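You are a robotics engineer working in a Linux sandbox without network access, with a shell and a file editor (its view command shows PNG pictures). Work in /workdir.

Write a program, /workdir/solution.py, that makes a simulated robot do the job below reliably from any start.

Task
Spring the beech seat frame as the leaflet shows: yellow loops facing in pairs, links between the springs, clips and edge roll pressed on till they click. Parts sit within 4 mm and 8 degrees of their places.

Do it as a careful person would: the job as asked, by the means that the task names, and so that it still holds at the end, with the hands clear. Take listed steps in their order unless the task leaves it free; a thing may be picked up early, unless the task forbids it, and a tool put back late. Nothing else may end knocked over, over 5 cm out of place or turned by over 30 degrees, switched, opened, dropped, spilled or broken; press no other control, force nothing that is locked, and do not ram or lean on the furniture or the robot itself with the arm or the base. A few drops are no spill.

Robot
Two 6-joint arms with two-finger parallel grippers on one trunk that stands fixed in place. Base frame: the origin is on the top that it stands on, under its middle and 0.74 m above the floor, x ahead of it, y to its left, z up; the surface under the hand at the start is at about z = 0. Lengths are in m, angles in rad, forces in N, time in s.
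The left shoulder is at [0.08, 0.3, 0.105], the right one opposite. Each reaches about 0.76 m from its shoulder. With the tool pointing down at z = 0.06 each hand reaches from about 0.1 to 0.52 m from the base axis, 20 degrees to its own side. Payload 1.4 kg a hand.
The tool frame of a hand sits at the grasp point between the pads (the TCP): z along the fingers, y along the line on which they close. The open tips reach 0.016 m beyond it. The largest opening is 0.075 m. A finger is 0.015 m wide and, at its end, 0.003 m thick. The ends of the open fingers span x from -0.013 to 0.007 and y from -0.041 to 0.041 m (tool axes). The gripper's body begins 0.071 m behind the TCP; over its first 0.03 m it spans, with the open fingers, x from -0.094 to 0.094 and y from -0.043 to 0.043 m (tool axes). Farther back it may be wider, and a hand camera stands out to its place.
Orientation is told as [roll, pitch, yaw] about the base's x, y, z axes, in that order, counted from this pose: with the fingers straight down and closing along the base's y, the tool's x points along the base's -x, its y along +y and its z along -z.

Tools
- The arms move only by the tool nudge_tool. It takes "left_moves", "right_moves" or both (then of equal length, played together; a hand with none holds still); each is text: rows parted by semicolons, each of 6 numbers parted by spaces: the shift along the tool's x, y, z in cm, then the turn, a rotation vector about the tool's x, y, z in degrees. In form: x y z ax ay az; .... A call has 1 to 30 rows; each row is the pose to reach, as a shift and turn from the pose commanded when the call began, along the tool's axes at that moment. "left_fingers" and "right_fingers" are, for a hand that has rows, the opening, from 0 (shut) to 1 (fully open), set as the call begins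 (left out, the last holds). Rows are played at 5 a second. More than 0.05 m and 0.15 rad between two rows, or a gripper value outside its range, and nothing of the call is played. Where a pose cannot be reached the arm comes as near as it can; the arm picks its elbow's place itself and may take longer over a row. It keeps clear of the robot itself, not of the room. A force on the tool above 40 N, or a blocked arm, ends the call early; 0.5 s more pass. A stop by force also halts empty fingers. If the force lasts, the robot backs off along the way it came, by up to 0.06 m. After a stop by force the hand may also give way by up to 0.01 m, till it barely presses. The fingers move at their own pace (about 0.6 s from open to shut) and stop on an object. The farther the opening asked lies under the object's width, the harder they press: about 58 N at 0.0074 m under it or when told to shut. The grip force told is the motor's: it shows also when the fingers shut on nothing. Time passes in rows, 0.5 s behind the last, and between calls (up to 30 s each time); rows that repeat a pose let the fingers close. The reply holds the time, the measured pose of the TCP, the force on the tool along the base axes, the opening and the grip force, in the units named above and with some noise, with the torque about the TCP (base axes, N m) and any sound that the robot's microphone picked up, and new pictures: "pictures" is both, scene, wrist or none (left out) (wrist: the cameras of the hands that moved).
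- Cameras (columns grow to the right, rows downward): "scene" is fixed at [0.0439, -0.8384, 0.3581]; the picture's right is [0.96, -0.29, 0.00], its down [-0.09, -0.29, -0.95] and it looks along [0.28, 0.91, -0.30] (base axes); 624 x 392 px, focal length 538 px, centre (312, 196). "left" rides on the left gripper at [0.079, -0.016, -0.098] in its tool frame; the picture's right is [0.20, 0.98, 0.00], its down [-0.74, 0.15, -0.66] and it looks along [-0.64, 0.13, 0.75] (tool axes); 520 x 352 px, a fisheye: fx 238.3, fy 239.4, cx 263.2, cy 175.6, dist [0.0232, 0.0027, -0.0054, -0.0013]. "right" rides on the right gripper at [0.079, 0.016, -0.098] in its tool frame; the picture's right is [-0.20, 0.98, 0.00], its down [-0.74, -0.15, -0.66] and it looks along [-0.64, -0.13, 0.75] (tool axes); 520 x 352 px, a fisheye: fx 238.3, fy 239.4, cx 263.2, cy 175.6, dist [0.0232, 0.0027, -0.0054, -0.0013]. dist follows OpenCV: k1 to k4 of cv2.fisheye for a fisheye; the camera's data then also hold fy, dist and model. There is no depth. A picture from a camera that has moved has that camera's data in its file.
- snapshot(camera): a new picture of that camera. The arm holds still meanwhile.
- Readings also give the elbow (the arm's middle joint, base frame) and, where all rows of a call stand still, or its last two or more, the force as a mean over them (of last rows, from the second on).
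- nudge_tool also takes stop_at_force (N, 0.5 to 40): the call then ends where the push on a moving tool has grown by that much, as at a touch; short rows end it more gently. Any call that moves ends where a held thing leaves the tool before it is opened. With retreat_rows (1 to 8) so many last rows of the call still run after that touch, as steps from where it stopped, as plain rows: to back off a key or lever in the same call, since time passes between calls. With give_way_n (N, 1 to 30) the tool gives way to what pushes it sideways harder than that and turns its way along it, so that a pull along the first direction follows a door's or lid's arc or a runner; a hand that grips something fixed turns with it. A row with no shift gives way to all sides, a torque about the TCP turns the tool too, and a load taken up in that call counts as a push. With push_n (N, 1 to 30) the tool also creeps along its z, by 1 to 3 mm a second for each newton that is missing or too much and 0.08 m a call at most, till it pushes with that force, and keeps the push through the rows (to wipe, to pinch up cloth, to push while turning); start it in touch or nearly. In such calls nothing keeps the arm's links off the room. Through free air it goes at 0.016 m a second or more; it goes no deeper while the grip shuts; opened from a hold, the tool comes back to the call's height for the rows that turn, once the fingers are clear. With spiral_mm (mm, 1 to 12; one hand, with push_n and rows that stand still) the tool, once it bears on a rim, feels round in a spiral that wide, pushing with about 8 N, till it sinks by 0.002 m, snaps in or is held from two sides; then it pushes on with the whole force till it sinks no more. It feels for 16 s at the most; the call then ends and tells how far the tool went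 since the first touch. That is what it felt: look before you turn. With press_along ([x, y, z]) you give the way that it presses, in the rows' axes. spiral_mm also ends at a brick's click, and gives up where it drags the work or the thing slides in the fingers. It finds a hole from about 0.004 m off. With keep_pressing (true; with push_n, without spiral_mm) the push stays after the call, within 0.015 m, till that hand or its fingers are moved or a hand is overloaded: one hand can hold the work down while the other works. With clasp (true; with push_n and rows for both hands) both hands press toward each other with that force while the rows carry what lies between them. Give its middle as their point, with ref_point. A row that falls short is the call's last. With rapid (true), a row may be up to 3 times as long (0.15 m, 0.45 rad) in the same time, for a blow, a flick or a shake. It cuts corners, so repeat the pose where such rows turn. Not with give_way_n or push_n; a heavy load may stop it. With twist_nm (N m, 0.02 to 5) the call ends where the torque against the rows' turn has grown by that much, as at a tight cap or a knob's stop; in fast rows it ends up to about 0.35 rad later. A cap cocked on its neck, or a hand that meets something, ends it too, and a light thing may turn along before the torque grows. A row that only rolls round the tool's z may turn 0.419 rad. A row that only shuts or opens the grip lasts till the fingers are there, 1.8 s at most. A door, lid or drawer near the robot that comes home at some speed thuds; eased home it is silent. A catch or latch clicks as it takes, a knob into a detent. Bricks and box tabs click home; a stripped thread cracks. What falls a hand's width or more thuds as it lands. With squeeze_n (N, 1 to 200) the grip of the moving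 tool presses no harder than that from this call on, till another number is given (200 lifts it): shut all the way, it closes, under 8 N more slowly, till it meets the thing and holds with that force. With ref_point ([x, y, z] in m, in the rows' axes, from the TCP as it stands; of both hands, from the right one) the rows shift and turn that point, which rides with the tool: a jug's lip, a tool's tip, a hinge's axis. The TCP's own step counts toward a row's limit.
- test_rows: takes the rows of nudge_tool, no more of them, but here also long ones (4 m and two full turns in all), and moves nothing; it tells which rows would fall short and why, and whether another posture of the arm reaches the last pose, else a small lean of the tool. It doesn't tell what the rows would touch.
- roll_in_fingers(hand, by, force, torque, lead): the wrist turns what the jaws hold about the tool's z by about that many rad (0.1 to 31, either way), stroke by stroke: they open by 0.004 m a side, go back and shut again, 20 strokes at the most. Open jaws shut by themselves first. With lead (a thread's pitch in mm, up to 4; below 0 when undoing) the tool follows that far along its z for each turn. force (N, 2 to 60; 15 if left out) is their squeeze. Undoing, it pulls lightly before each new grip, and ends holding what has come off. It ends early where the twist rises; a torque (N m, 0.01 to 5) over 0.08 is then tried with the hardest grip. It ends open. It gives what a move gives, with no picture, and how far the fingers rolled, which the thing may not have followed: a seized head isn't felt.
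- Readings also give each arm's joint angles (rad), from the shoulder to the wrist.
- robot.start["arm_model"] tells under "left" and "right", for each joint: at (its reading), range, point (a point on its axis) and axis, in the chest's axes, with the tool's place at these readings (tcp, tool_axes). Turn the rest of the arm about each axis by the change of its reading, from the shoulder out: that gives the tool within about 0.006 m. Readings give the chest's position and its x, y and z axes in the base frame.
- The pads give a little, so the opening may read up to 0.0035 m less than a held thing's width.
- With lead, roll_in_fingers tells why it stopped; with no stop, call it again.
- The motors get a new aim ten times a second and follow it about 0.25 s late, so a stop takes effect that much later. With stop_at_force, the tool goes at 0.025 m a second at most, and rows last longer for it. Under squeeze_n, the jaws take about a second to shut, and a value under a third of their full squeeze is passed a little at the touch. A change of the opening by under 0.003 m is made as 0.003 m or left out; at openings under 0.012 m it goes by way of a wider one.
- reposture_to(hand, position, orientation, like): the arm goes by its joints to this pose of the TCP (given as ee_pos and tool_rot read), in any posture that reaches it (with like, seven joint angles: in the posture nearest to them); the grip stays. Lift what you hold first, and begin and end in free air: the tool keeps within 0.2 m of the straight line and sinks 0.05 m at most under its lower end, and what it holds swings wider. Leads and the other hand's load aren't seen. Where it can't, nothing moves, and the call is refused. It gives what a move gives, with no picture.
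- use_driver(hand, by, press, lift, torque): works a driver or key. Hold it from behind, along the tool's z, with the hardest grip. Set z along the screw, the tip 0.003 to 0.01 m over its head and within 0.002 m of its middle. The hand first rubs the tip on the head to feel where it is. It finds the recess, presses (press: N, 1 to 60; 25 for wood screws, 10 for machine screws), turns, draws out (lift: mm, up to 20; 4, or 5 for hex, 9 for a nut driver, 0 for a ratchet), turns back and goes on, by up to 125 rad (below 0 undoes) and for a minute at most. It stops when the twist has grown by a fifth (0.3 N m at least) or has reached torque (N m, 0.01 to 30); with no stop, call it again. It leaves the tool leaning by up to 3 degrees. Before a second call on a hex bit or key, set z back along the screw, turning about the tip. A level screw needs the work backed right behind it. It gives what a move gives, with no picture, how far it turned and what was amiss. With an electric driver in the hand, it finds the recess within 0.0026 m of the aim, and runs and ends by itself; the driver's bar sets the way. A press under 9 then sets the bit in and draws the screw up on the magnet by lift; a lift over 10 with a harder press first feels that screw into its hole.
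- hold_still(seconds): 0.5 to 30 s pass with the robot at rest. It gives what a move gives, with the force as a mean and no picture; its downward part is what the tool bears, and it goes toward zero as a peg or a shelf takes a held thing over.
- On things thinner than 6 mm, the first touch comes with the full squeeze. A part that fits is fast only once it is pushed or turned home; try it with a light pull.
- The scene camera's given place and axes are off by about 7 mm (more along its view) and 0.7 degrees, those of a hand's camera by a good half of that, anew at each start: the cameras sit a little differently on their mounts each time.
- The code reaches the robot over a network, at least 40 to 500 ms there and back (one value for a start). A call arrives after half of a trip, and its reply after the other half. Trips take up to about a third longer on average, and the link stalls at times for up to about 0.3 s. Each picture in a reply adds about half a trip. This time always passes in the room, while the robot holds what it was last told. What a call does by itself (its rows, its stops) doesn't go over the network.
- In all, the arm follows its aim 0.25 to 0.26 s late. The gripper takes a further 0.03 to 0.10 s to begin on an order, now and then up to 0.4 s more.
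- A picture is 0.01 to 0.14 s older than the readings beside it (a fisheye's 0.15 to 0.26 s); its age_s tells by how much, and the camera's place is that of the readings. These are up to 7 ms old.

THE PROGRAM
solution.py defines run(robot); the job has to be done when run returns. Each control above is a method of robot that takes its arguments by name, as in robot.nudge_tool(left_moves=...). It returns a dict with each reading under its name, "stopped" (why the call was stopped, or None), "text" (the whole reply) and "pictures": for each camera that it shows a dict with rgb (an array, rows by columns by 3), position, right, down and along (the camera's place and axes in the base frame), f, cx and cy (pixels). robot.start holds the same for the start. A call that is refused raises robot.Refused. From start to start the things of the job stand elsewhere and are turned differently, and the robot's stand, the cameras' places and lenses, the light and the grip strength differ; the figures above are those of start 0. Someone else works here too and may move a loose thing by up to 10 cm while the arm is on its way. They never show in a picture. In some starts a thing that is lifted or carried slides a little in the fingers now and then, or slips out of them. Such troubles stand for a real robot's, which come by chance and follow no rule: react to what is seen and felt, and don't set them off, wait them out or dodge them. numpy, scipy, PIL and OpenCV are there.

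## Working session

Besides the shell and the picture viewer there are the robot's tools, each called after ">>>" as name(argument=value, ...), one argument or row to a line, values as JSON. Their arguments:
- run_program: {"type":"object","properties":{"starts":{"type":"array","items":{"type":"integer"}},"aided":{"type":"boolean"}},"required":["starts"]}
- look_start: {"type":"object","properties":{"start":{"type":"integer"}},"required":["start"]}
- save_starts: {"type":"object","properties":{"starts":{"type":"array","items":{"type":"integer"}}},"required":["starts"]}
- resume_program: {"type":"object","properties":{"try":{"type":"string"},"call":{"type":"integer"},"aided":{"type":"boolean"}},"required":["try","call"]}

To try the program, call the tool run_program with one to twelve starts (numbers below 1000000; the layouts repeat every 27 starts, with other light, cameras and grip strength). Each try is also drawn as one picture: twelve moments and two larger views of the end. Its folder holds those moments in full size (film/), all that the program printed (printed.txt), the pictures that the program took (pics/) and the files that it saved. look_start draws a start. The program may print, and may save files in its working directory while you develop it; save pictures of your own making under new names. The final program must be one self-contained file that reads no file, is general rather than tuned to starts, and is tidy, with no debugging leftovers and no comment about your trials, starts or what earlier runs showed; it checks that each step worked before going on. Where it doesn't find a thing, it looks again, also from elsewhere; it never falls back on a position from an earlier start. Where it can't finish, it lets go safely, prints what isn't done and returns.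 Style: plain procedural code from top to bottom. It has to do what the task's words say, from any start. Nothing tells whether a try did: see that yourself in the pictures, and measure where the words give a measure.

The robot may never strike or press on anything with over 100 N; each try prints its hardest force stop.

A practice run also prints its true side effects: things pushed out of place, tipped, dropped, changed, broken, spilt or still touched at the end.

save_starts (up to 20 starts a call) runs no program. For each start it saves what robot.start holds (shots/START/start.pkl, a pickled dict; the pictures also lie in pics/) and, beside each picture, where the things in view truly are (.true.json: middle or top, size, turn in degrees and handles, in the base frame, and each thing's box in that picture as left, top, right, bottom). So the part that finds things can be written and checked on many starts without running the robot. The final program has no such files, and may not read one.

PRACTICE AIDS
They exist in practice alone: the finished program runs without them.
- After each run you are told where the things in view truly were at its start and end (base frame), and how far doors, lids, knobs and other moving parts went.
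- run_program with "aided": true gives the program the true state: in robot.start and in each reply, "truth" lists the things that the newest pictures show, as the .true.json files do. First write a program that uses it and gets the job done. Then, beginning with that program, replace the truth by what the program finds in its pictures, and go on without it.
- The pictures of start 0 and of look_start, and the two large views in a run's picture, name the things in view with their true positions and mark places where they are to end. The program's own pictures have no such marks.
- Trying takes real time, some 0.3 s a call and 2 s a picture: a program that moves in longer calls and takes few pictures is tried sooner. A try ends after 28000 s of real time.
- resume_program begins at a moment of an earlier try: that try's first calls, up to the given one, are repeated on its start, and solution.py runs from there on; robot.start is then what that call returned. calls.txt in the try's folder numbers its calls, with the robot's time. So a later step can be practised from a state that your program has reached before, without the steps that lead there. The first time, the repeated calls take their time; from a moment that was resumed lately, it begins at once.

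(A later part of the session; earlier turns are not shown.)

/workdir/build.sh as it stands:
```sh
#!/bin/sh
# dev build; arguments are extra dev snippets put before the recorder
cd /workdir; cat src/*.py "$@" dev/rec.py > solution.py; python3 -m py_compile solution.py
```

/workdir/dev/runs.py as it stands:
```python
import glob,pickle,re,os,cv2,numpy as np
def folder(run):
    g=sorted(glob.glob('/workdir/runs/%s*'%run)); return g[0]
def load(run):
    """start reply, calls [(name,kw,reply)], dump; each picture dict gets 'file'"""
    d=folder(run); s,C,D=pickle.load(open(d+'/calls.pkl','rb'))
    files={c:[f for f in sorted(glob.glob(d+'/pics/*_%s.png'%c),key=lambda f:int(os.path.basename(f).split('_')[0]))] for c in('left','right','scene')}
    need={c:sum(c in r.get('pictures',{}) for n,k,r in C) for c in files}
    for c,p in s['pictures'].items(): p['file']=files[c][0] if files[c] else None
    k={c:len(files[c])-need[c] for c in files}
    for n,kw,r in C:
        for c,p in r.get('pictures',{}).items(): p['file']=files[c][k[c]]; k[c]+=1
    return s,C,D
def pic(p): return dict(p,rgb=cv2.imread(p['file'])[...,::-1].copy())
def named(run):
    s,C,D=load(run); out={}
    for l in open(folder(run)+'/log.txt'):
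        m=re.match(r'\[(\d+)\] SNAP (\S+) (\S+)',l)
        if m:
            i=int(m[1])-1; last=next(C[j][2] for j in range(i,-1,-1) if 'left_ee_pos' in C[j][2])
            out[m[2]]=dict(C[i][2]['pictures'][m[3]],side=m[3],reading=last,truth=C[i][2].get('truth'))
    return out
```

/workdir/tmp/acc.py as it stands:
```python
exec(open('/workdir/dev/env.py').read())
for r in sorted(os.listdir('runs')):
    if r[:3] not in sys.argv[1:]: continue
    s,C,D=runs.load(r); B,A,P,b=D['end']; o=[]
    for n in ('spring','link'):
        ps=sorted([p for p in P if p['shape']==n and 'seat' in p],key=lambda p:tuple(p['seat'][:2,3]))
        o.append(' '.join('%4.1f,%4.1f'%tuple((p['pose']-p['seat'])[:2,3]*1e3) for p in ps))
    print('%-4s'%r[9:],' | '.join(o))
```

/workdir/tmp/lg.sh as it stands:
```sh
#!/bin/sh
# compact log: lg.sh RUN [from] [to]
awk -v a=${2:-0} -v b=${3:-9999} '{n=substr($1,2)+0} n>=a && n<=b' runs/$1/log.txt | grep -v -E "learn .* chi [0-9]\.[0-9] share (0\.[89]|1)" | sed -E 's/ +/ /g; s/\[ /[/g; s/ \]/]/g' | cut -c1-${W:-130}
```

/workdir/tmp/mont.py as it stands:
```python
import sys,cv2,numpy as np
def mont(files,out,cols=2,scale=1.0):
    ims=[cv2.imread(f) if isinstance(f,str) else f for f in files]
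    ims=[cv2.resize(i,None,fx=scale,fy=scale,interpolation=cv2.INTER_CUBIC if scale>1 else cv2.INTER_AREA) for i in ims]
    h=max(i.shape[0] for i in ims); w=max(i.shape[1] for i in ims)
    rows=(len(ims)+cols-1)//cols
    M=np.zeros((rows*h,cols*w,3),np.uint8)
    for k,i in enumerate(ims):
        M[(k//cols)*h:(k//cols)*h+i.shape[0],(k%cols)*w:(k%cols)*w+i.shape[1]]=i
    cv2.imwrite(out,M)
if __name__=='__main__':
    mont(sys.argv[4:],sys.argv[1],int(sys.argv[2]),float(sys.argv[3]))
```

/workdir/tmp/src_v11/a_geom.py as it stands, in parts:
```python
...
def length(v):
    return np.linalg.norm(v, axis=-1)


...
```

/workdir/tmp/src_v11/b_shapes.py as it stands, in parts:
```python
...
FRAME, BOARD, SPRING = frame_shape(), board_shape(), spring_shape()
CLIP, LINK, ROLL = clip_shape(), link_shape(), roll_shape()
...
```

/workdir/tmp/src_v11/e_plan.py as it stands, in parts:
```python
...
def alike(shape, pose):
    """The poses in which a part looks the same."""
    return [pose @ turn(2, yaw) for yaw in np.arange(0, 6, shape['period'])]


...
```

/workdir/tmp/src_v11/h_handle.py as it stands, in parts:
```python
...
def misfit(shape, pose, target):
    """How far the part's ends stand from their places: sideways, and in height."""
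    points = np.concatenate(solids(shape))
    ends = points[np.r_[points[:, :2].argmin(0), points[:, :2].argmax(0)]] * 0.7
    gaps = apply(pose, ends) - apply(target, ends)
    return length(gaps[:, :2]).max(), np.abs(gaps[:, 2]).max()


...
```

```bash
cd /workdir && cat dev/env.py | head -40; cat > tmp/acc2.py <<'EOF'
exec(open('/workdir/dev/env.py').read())
rows=[]
for r in sorted(os.listdir('runs')):
    if r[:3] not in sys.argv[1:]: continue
    try: s,C,D=runs.load(r); B,A,P,b=D['end']
    except Exception as e: continue
    for p in P:
        if p['shape'] in ('spring','link') and 'seat' in p:
            sh=SPRING if p['shape']=='spring' else LINK
            m=min((misfit(sh,p['pose'],q) for q in alike(sh,p['seat'])),key=max)
            rows.append((p['shape'],m[0]*1e3,m[1]*1e3,length((p['pose']-p['seat'])[:2,3])*1e3,r))
for n in ('spring','link'):
    R=[r for r in rows if r[0]==n]
    a=np.array([r[1:4] for r in R])
    print(n,len(R),'pct50,90,97,100',np.percentile(a,[50,90,97,100],axis=0).T.round(1).tolist())
    for r in sorted(R,key=lambda r:-max(r[1:3]))[:10]: print('   %s %.1f %.1f %.1f %s'%r)
EOF
python3 tmp/acc2.py 027 028 029 033 037 038 044 045 046
```

```text
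import sys,glob,pickle,os,time
sys.path.insert(0,'/workdir/dev'); sys.path.insert(0,'/workdir/tmp')
for _f in sorted(glob.glob('/workdir/src/*.py')): exec(compile(open(_f).read(),_f,'exec'))
from mont import mont
import runs
np.set_printoptions(precision=2,suppress=True,linewidth=200)
def read_pose(r,side):
    pose=shift(*r[side+'_ee_pos']); pose[:3,:3]=Rotation.from_euler('xyz',r[side+'_tool_rot']).as_matrix(); return pose@TOOL_DOWN
def old(run):
    out={}
    for n,c,r,l in pickle.load(open(f'/workdir/runs/{run}/log.pkl','rb')):
        if c!='both': out[n]=dict(r['pictures'][c],side=c,reading=l,truth=r.get('truth'))
    return out
def draw(view,items,crop=(0,0,520,352),s=2,edges=True,gamma=1):
    im=(view['rgb'][crop[1]:crop[3],crop[0]:crop[2],::-1]/255)**gamma*255
    im=cv2.resize(im.astype(np.uint8),None,fx=s,fy=s,interpolation=cv2.INTER_CUBIC)
    for it in items:
        shape,pose=it[:2]; clear=clear_pixels(view,it[2] if len(it)>2 else ())
        P,px,n,c=edge_model(view,shape,pose,clear,True)
        if len(P)<3: continue
        o,w=find_edges(view,px,n,c,2,clear)
        for p,oo,ww in zip(px,o,w):
            u,v=np.round((p-crop[:2]+.5)*s-.5).astype(int)
            col=(0,255,0) if ww>0.3 and abs(oo)<0.5 else (0,255,255) if ww>0.3 and abs(oo)<1 else (255,0,255) if ww>0.3 else (0,0,255)
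            if 0<=u<im.shape[1]-1 and 0<=v<im.shape[0]-1: im[v:v+1+(s>1.4),u:u+1+(s>1.4)]=col
    return im
def mount_of(p,width=0.075):
    M=inv(read_pose(p['reading'],p['side']))@camera_pose(p); v=make_view(p,M); v['blind']=blank(v); v['blind'][245:]=1
    X=fit([v],finger_shape(width),np.eye(4),[.004]*3+[.004]*3,reaches=(16,12,9,6,4,3,2,2),about=M)['pose']; return inv(X)@M
def start_pic(st,h): return dict(st['pictures'][h],side=h,reading=st)
def tview(p,M,T=None):
    T=read_pose(p['reading'],p['side']) if T is None else T
    v=make_view(p,T@M); v['tool']=T; v['blind']=blind_spot(v,T,p['reading'][p['side']+'_grip_width']); return v
def shapefit(make,x,items,sig,reaches=(4,3,2,2,2,2),spread=[.004]*3+[.05]*3):
    """items: [view,pose,covers]; x in mm"""
    from scipy.spatial import cKDTree
    x=np.array(x,float); n=len(x)
    def res(v,X,x,E):
        P,px,nn,c=edge_model(v,make(x*1e-3),X,np.ones((352,520),np.uint8),True); i=cKDTree(px).query(E)[1]; return ((E-px[i])*nn[i]).sum(1)
    for reach in reaches:
spring 428 pct50,90,97,100 [[1.2, 2.0, 2.5, 3.2], [1.3, 2.1, 2.7, 3.8], [0.9, 1.7, 2.0, 2.7]]
   spring 0.7 3.8 0.7 038_start90
   spring 2.1 3.4 1.7 033_start79
   spring 3.2 1.5 2.6 038_start105
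   spring 3.1 0.4 2.4 027_start46
   spring 1.1 3.1 0.6 038_start101
   spring 2.9 3.1 2.7 046_start148
   spring 2.1 3.0 1.9 037_start86
   spring 1.5 2.9 1.0 046_start160
   spring 0.7 2.9 0.6 028_start63
   spring 2.9 2.4 2.5 028_start43
link 419 pct50,90,97,100 [[1.4, 2.5, 3.1, 3.9], [0.7, 1.3, 1.6, 2.9], [1.3, 2.5, 3.0, 3.8]]
   link 3.9 1.3 3.8 027_start42
   link 3.8 1.2 3.8 045_start137
   link 3.5 0.7 3.4 027_start48
   link 3.5 0.7 3.4 028_start56
   link 3.4 1.7 3.4 027_start48
   link 3.4 2.9 3.3 038_start101
   link 3.4 1.1 3.3 027_start42
   link 3.2 0.3 3.0 028_start56
   link 3.2 1.1 3.1 044_start104
   link 3.2 0.9 3.0 027_start42
```

```bash
cd /workdir && python3 tmp/acc.py 027 028 045 | grep -E "^(42|48|56|137) "; W=130 sh tmp/lg.sh 045_start137 0 9999 | grep -E "=====|CENTRE|relocate|FIND|NOT|REOP" | awk '/===== link/{f=1} f' | cut -c1-120
```

```text
42    0.1, 0.2  0.2,-0.9 -0.2,-1.0  1.0,-0.8 | -2.4,-2.9 -1.1,-2.8 -1.4,-3.0 -0.6,-1.6
48   -0.6,-1.3 -0.1,-1.8  0.2,-1.8  1.1,-1.5 |  1.8, 0.9  2.9,-0.6  3.4, 0.1  3.1, 1.3
56   -2.1,-0.1  0.6,-0.7 -0.7, 0.3 -0.9,-0.8 |  2.2,-0.6  3.3,-1.0  2.9,-0.9  3.0, 0.3
137  -0.0,-0.5 -0.3,-0.8  0.4,-0.8  0.3,-1.5 |  0.9, 1.0  2.2, 0.2  3.7, 0.7  2.3, 0.9
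[302] ===== link right cost 1.5 True width 0.018 lean 30 at [0. -0.] [0.346 -0.4 -2.434] [-0.062 0.] 
[311] CENTRE [-0.7 2. 0.]
[312] CENTRE [-0.3 -0.8 -1.2]
[315] relocate 0.93 82 [1.6 0.8 -2. -2.2 -18. -0.3]
[315] ===== link right cost 0.4 True width 0.018 lean 15 at [-0. 0.] [0.4 -0.253 -1.06] [0.062 0.] 
[328] CENTRE [-1.4 0.7 -1.6]
[329] CENTRE [-0.5 -0.6 0.7]
[332] relocate 0.95 90 [-2.1 -0.6 0.6 12.6 5.7 -8.]
[332] FIND frame
[337] relocate 0.93 38 [-0.4 -1.1 -0.5 1.1 9.4 -7.8]
[337] relocate 0.96 27 [-0.9 0.6 -0.8 -1.7 -1.2 1.5]
[337] ===== link right cost 1.1 True width 0.018 lean 25 at [-0. 0.] [0.542 -0.28 -0.92] [0. 0.0245] 
[348] CENTRE [-1.2 1.3 -1.3]
[349] CENTRE [0.1 -1.7 0.5]
[350] CENTRE [0.9 0.5 0.]
[353] relocate 0.94 85 [-1.7 -0.8 -0.5 7. 8.8 2.1]
[353] ===== link right cost 0.6 True width 0.018 lean 15 at [0. -0.] [0.478 -0.305 2.037] [0. -0.0245] 
[366] CENTRE [-1.1 1.5 -2.]
[367] CENTRE [1.9 -0.9 0.6]
[368] CENTRE [-0.7 0.4 1.]
[371] relocate 0.94 94 [1.8 0.4 0.7 -20.2 -5.5 -8.2]
[371] FIND frame
[376] relocate 0.89 34 [0.7 0.4 -0.1 1.4 -0.4 5.2]
[376] relocate 0.7 19 [0.4 -0.2 -0.1 -1.2 -3.6 -2.]
[376] relocate 0.88 61 [0.6 -1.6 0.3 8.5 0.3 -2.1]
[376] relocate 0.8 47 [-0.9 0.6 0. -7. -4.6 -7.1]
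[380] ===== edge roll right cost 0.2 True width 0.025 lean 10 at [0. -0.] [0.436 -0.187 -3.113] [0. -0.146] 
[395] FIND frame
[402] relocate 0.91 67 [-0.1 0.5 0.9 -13.9 0.2 16.5]
[402] relocate 0.91 42 [-0.5 -0.3 0.1 -0.5 -11.9 0.9]
[402] relocate 0.93 52 [-0.3 1. -0.2 -2. 2.2 -2.2]
[402] relocate 0.95 55 [-0.6 -1.4 -0.8 -6. 3.4 9.1]
```

```bash
cd /workdir && for r in 027_start42 027_start48 028_start56; do echo "#### $r"; W=130 sh tmp/lg.sh $r 0 9999 | grep -E "=====|CENTRE|relocate|FIND|NOT|REOP" | awk '/===== link/{f=1} f' | grep -v False | cut -c1-110; done
```

```text
#### 027_start42
[302] ===== link left cost 0.2 True width 0.018 lean 10 at [0. -0.] [0.37 -0.049 3.108] [0.062 0.] 
[319] relocate 0.9 75 [0.9 -0.1 -1.2 7.6 -9.7 -5.1]
[319] ===== link right cost 0.9 True width 0.018 lean -10 at [-0. 0.] [0.404 -0.29 0.885] [-0.062 0.] 
[336] relocate 0.78 65 [1.7 1.7 0.3 2.2 7.5 -16.1]
[336] FIND frame
[343] relocate 0.88 22 [0.4 0.4 -0.3 0.7 -1. 4.3]
[343] relocate 0.89 34 [-0.1 0.4 0.2 2.5 -0.5 4.2]
[343] ===== link right cost 2.3 True width 0.018 lean -25 at [-0. 0.] [0.496 -0.085 -1.606] [0. 0.0245] 
[359] relocate 0.91 61 [1.3 1.8 -1.9 -5. 10.6 -6.]
[359] ===== link right cost 1.5 True width 0.018 lean 30 at [0. -0.] [0.418 -0.203 2.536] [0. -0.0245] 
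[375] relocate 0.97 84 [0.1 0.4 -1.6 0.1 -11.3 -7.6]
[375] FIND frame
[381] relocate 0.86 50 [0.5 0.6 0. 3.7 3.5 -5.6]
[381] relocate 0.62 15 [0.6 0.2 -0.2 0.7 -1.8 2.7]
[381] relocate 0.91 62 [-0.5 0.8 1.3 -1. -4.3 5.]
[381] relocate 0.79 30 [1.1 0.3 -0.1 2.4 0.8 3.7]
[385] ===== edge roll right cost 0.1 True width 0.025 lean 5 at [0. -0.] [0.264 -0.103 -3.12] [0. -0.146] 
[400] FIND frame
[406] relocate 0.85 50 [0.2 0.2 -0.1 8. 2.4 0.2]
[406] relocate 0.58 14 [0.3 0.4 -0.2 0.3 -1.5 1.7]
[406] relocate 0.91 62 [0.1 0. 0.1 0.9 -2.7 0.8]
[406] relocate 0.8 32 [0.3 0.2 -0. 2.1 0.1 0.2]
#### 027_start48
[265] ===== link right cost 0.8 True width 0.018 lean 20 at [0. -0.] [0.361 -0.283 -2.259] [-0.062 0.] 
[278] relocate 0.86 73 [1.2 0.4 -1.1 -2.1 0.9 -15.]
[278] ===== link right cost 0.2 True width 0.018 lean 10 at [-0. 0.] [0.477 -0.382 0.948] [0.062 0.] 
[293] relocate 0.85 76 [-2.1 -0.5 -1.2 5.3 7.1 -13.9]
[293] FIND frame
[298] relocate 0.97 38 [0.4 -0.5 -0.2 2.7 4.8 -1.1]
[298] relocate 0.96 24 [-1.4 0.7 -0.7 -2.6 0.4 6.1]
[298] ===== link right cost 0.9 True width 0.018 lean 20 at [0. -0.] [0.537 -0.274 1.862] [0. 0.0245] 
[315] relocate 0.85 72 [2.1 0.6 -2.1 -5.9 -1.2 -18.1]
[315] ===== link right cost 0.3 True width 0.018 lean 10 at [0. -0.] [0.462 -0.269 1.826] [0. -0.0245] 
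[332] relocate 0.86 76 [1.7 0.1 -2. -11.6 -3.8 -12.1]
[332] FIND frame
[337] relocate 0.82 33 [0.6 0.2 0. 3.4 -5.2 8.9]
[337] relocate 0.85 23 [0.2 -0.2 -0. -0.1 3.4 3.8]
[337] relocate 0.89 62 [1.1 -1.4 0.6 5.1 -0.8 5.6]
[337] relocate 0.83 50 [1.3 -0.3 0. 7.5 -2.4 5.9]
[341] ===== edge roll right cost 0.0 True width 0.025 lean -0 at [-0. 0.] [0.437 -0.194 -0.055] [0. -0.146] 
[357] FIND frame
[362] relocate 0.88 37 [0.3 0.6 0.4 1.1 -0.2 1.6]
[362] relocate 0.85 23 [-0.3 -0.6 0.2 -1.7 -3.9 0.2]
[362] relocate 0.89 63 [0.2 0.5 0.6 1.1 2.3 -3.5]
[362] relocate 0.84 51 [0.3 0.4 0.6 6.7 2. 0.2]
#### 028_start56
[302] ===== link right cost 1.5 True width 0.018 lean 25 at [-0. 0.] [0.401 -0.253 -1.061] [-0.062 0.] 
[316] relocate 0.91 84 [-2.2 1. 0.5 8.5 -26.4 0.5]
[316] ===== link right cost 0.4 True width 0.018 lean 15 at [0. -0.] [0.347 -0.4 -2.433] [0.062 0.] 
[331] relocate 0.9 83 [2.2 -1.4 -0.4 -14.9 -2.4 7.]
[331] FIND frame
[336] relocate 0.93 42 [0.2 0.7 -0.6 -4. 11.4 9.2]
[336] relocate 0.82 23 [0.8 0.4 0. 2.2 5.9 -0.7]
[336] ===== link right cost 1.0 True width 0.018 lean 20 at [-0. 0.] [0.545 -0.279 -0.925] [0. 0.0245] 
[351] relocate 0.96 85 [-2.9 0.9 -2. 13.2 14. -14.6]
[351] ===== link right cost 0.6 True width 0.018 lean 15 at [-0. 0.] [0.481 -0.304 -1.097] [0. -0.0245] 
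[368] relocate 0.89 80 [-2.2 1.2 -0.7 7. 7.1 6.9]
[368] FIND frame
[373] relocate 0.83 40 [-0.7 -0.2 -0. -3. 2.3 5.4]
[373] relocate 0.73 22 [0.1 0.2 -0.3 -0.2 5. -6.7]
[373] relocate 0.87 62 [-0.8 0.1 -0.1 -6.8 -5.9 -2.9]
[373] relocate 0.9 57 [-0.3 0. -0.4 -6. -0.1 1.]
[377] ===== edge roll right cost 0.1 True width 0.025 lean 5 at [-0. 0.] [0.438 -0.184 0.035] [0. -0.146] 
[392] FIND frame
[397] relocate 0.85 40 [-0.2 -0.3 0.4 -2.9 2.1 3.3]
[397] relocate 0.71 20 [0.2 1. -0.1 -0.6 -2.3 8.2]
[397] relocate 0.9 64 [-0. -0.6 0.2 -5.9 -0.8 0.6]
[397] relocate 0.85 53 [-0. -0.2 0.3 -5.1 -3.4 -1.]
```

```bash
cd /workdir && cat dev/rec.py; ls shots | head -3; python3 -c "
import json,glob
f=sorted(glob.glob('shots/5001/pics/*scene.true.json'))[0]
print(open(f).read()[:900])"; cat dev/runs.py
```

```text
# ---- dev recorder (never part of the final program)
import pickle as _pk, builtins as _bi, traceback as _tb, copy as _cp
_LOG = open('log.txt', 'w')
DUMP = dict(views=[])
def log(*a):
    with np.printoptions(precision=4, suppress=True, linewidth=200):
        _bi.print('[%d]' % len(_CALLS), *a, file=_LOG, flush=True)
_CALLS = []
def _strip(r):
    r = dict(r)
    r['pictures'] = {c: {k: v for k, v in p.items() if k != 'rgb'} for c, p in r.get('pictures', {}).items()}
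    return r
def _state():
    return _cp.deepcopy((BELIEF, ARMS_light(), [{k: v for k, v in dict(p, shape=p['shape']['name']).items() if k not in ('grasps', 'shunned')} for p in PARTS], WORLD['board']))
def ARMS_light(): return {s: {k: v for k, v in a.items() if k != 'held'} for s, a in ARMS.items()}
class _Rec:
    def __init__(s, robot):
        s._r = robot; s.start = robot.start; s.Refused = robot.Refused
    def __getattr__(s, name):
        def call(**kw):
            if name == 'snapshot': DUMP['views'].append((len(_CALLS) + 1, _state()))
            try:
                r = getattr(s._r, name)(**kw)
            except s._r.Refused as e:
                _CALLS.append((name, kw, {'refused': str(e)})); log('REFUSED', name, e); raise
            _CALLS.append((name, kw, _strip(r)))
            if name != 'snapshot':
                extra = [l for l in r['text'].split('\n') if not l.startswith(('time', 'left_', 'right_', 'chest', 'left joints', 'right joints'))]
                if extra or r.get('stopped'): log('TEXT', extra, r.get('stopped'))
            return r
        return call
_inner_run = run
def run(robot):
    rec = _Rec(robot)
    try:
        _inner_run(rec)
    except Exception:
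        log(_tb.format_exc()); _bi.print('CRASH', _tb.format_exc()[-600:])
    finally:
        DUMP['end'] = _state(); DUMP['unknown'] = WORLD['unknown']
        if 'cal' in DUMP: del DUMP['cal']
        _pk.dump((_strip(robot.start), _CALLS, DUMP), open('calls.pkl', 'wb'))
0
1
10
{"time_s": 0.0, "things": [{"name": "beech seat frame", "centre": [0.286, 0.267, 0.022], "size": [0.32, 0.3, 0.044], "yaw": -88.0, "tilt": 0, "foot_top_z": [0.0, 0.044], "box": [170, 151, 356, 266]}, {"name": "zigzag spring", "centre": [0.167, 0.593, 0.01], "size": [0.046, 0.227, 0.022], "yaw": 12.0, "tilt": 0, "foot_top_z": [-0.001, 0.021], "box": [73, 167, 135, 190]}, {"name": "zigzag spring", "centre": [0.268, 0.588, 0.01], "size": [0.046, 0.227, 0.022], "yaw": 7.0, "tilt": 0, "foot_top_z": [-0.001, 0.021], "box": [115, 154, 145, 163]}, {"name": "zigzag spring", "centre": [0.36, 0.574, 0.01], "size": [0.046, 0.227, 0.022], "yaw": 3.0, "tilt": 0, "foot_top_z": [-0.001, 0.021], "box": [198, 152, 220, 168]}, {"name": "zigzag spring", "centre": [0.444, 0.567, 0.01], "size": [0.046, 0.227, 0.022], "yaw": -1.0, "tilt": 0, "foot_top_z": [-0.001, 0.021], "box": [191, 135, 238, 158]}, {"name":
import glob,pickle,re,os,cv2,numpy as np
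def folder(run):
    g=sorted(glob.glob('/workdir/runs/%s*'%run)); return g[0]
def load(run):
    """start reply, calls [(name,kw,reply)], dump; each picture dict gets 'file'"""
    d=folder(run); s,C,D=pickle.load(open(d+'/calls.pkl','rb'))
    files={c:[f for f in sorted(glob.glob(d+'/pics/*_%s.png'%c),key=lambda f:int(os.path.basename(f).split('_')[0]))] for c in('left','right','scene')}
    need={c:sum(c in r.get('pictures',{}) for n,k,r in C) for c in files}
    for c,p in s['pictures'].items(): p['file']=files[c][0] if files[c] else None
    k={c:len(files[c])-need[c] for c in files}
    for n,kw,r in C:
        for c,p in r.get('pictures',{}).items(): p['file']=files[c][k[c]]; k[c]+=1
    return s,C,D
def pic(p): return dict(p,rgb=cv2.imread(p['file'])[...,::-1].copy())
def named(run):
    s,C,D=load(run); out={}
    for l in open(folder(run)+'/log.txt'):
        m=re.match(r'\[(\d+)\] SNAP (\S+) (\S+)',l)
        if m:
            i=int(m[1])-1; last=next(C[j][2] for j in range(i,-1,-1) if 'left_ee_pos' in C[j][2])
            out[m[2]]=dict(C[i][2]['pictures'][m[3]],side=m[3],reading=last,truth=C[i][2].get('truth'))
    return out
```

```bash
cd /workdir && ./build.sh
df -h /workdir | tail -1; du -sh runs
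```

```text
/dev/vda        252G  9.9G   72G  13% /
7.8G	runs
```

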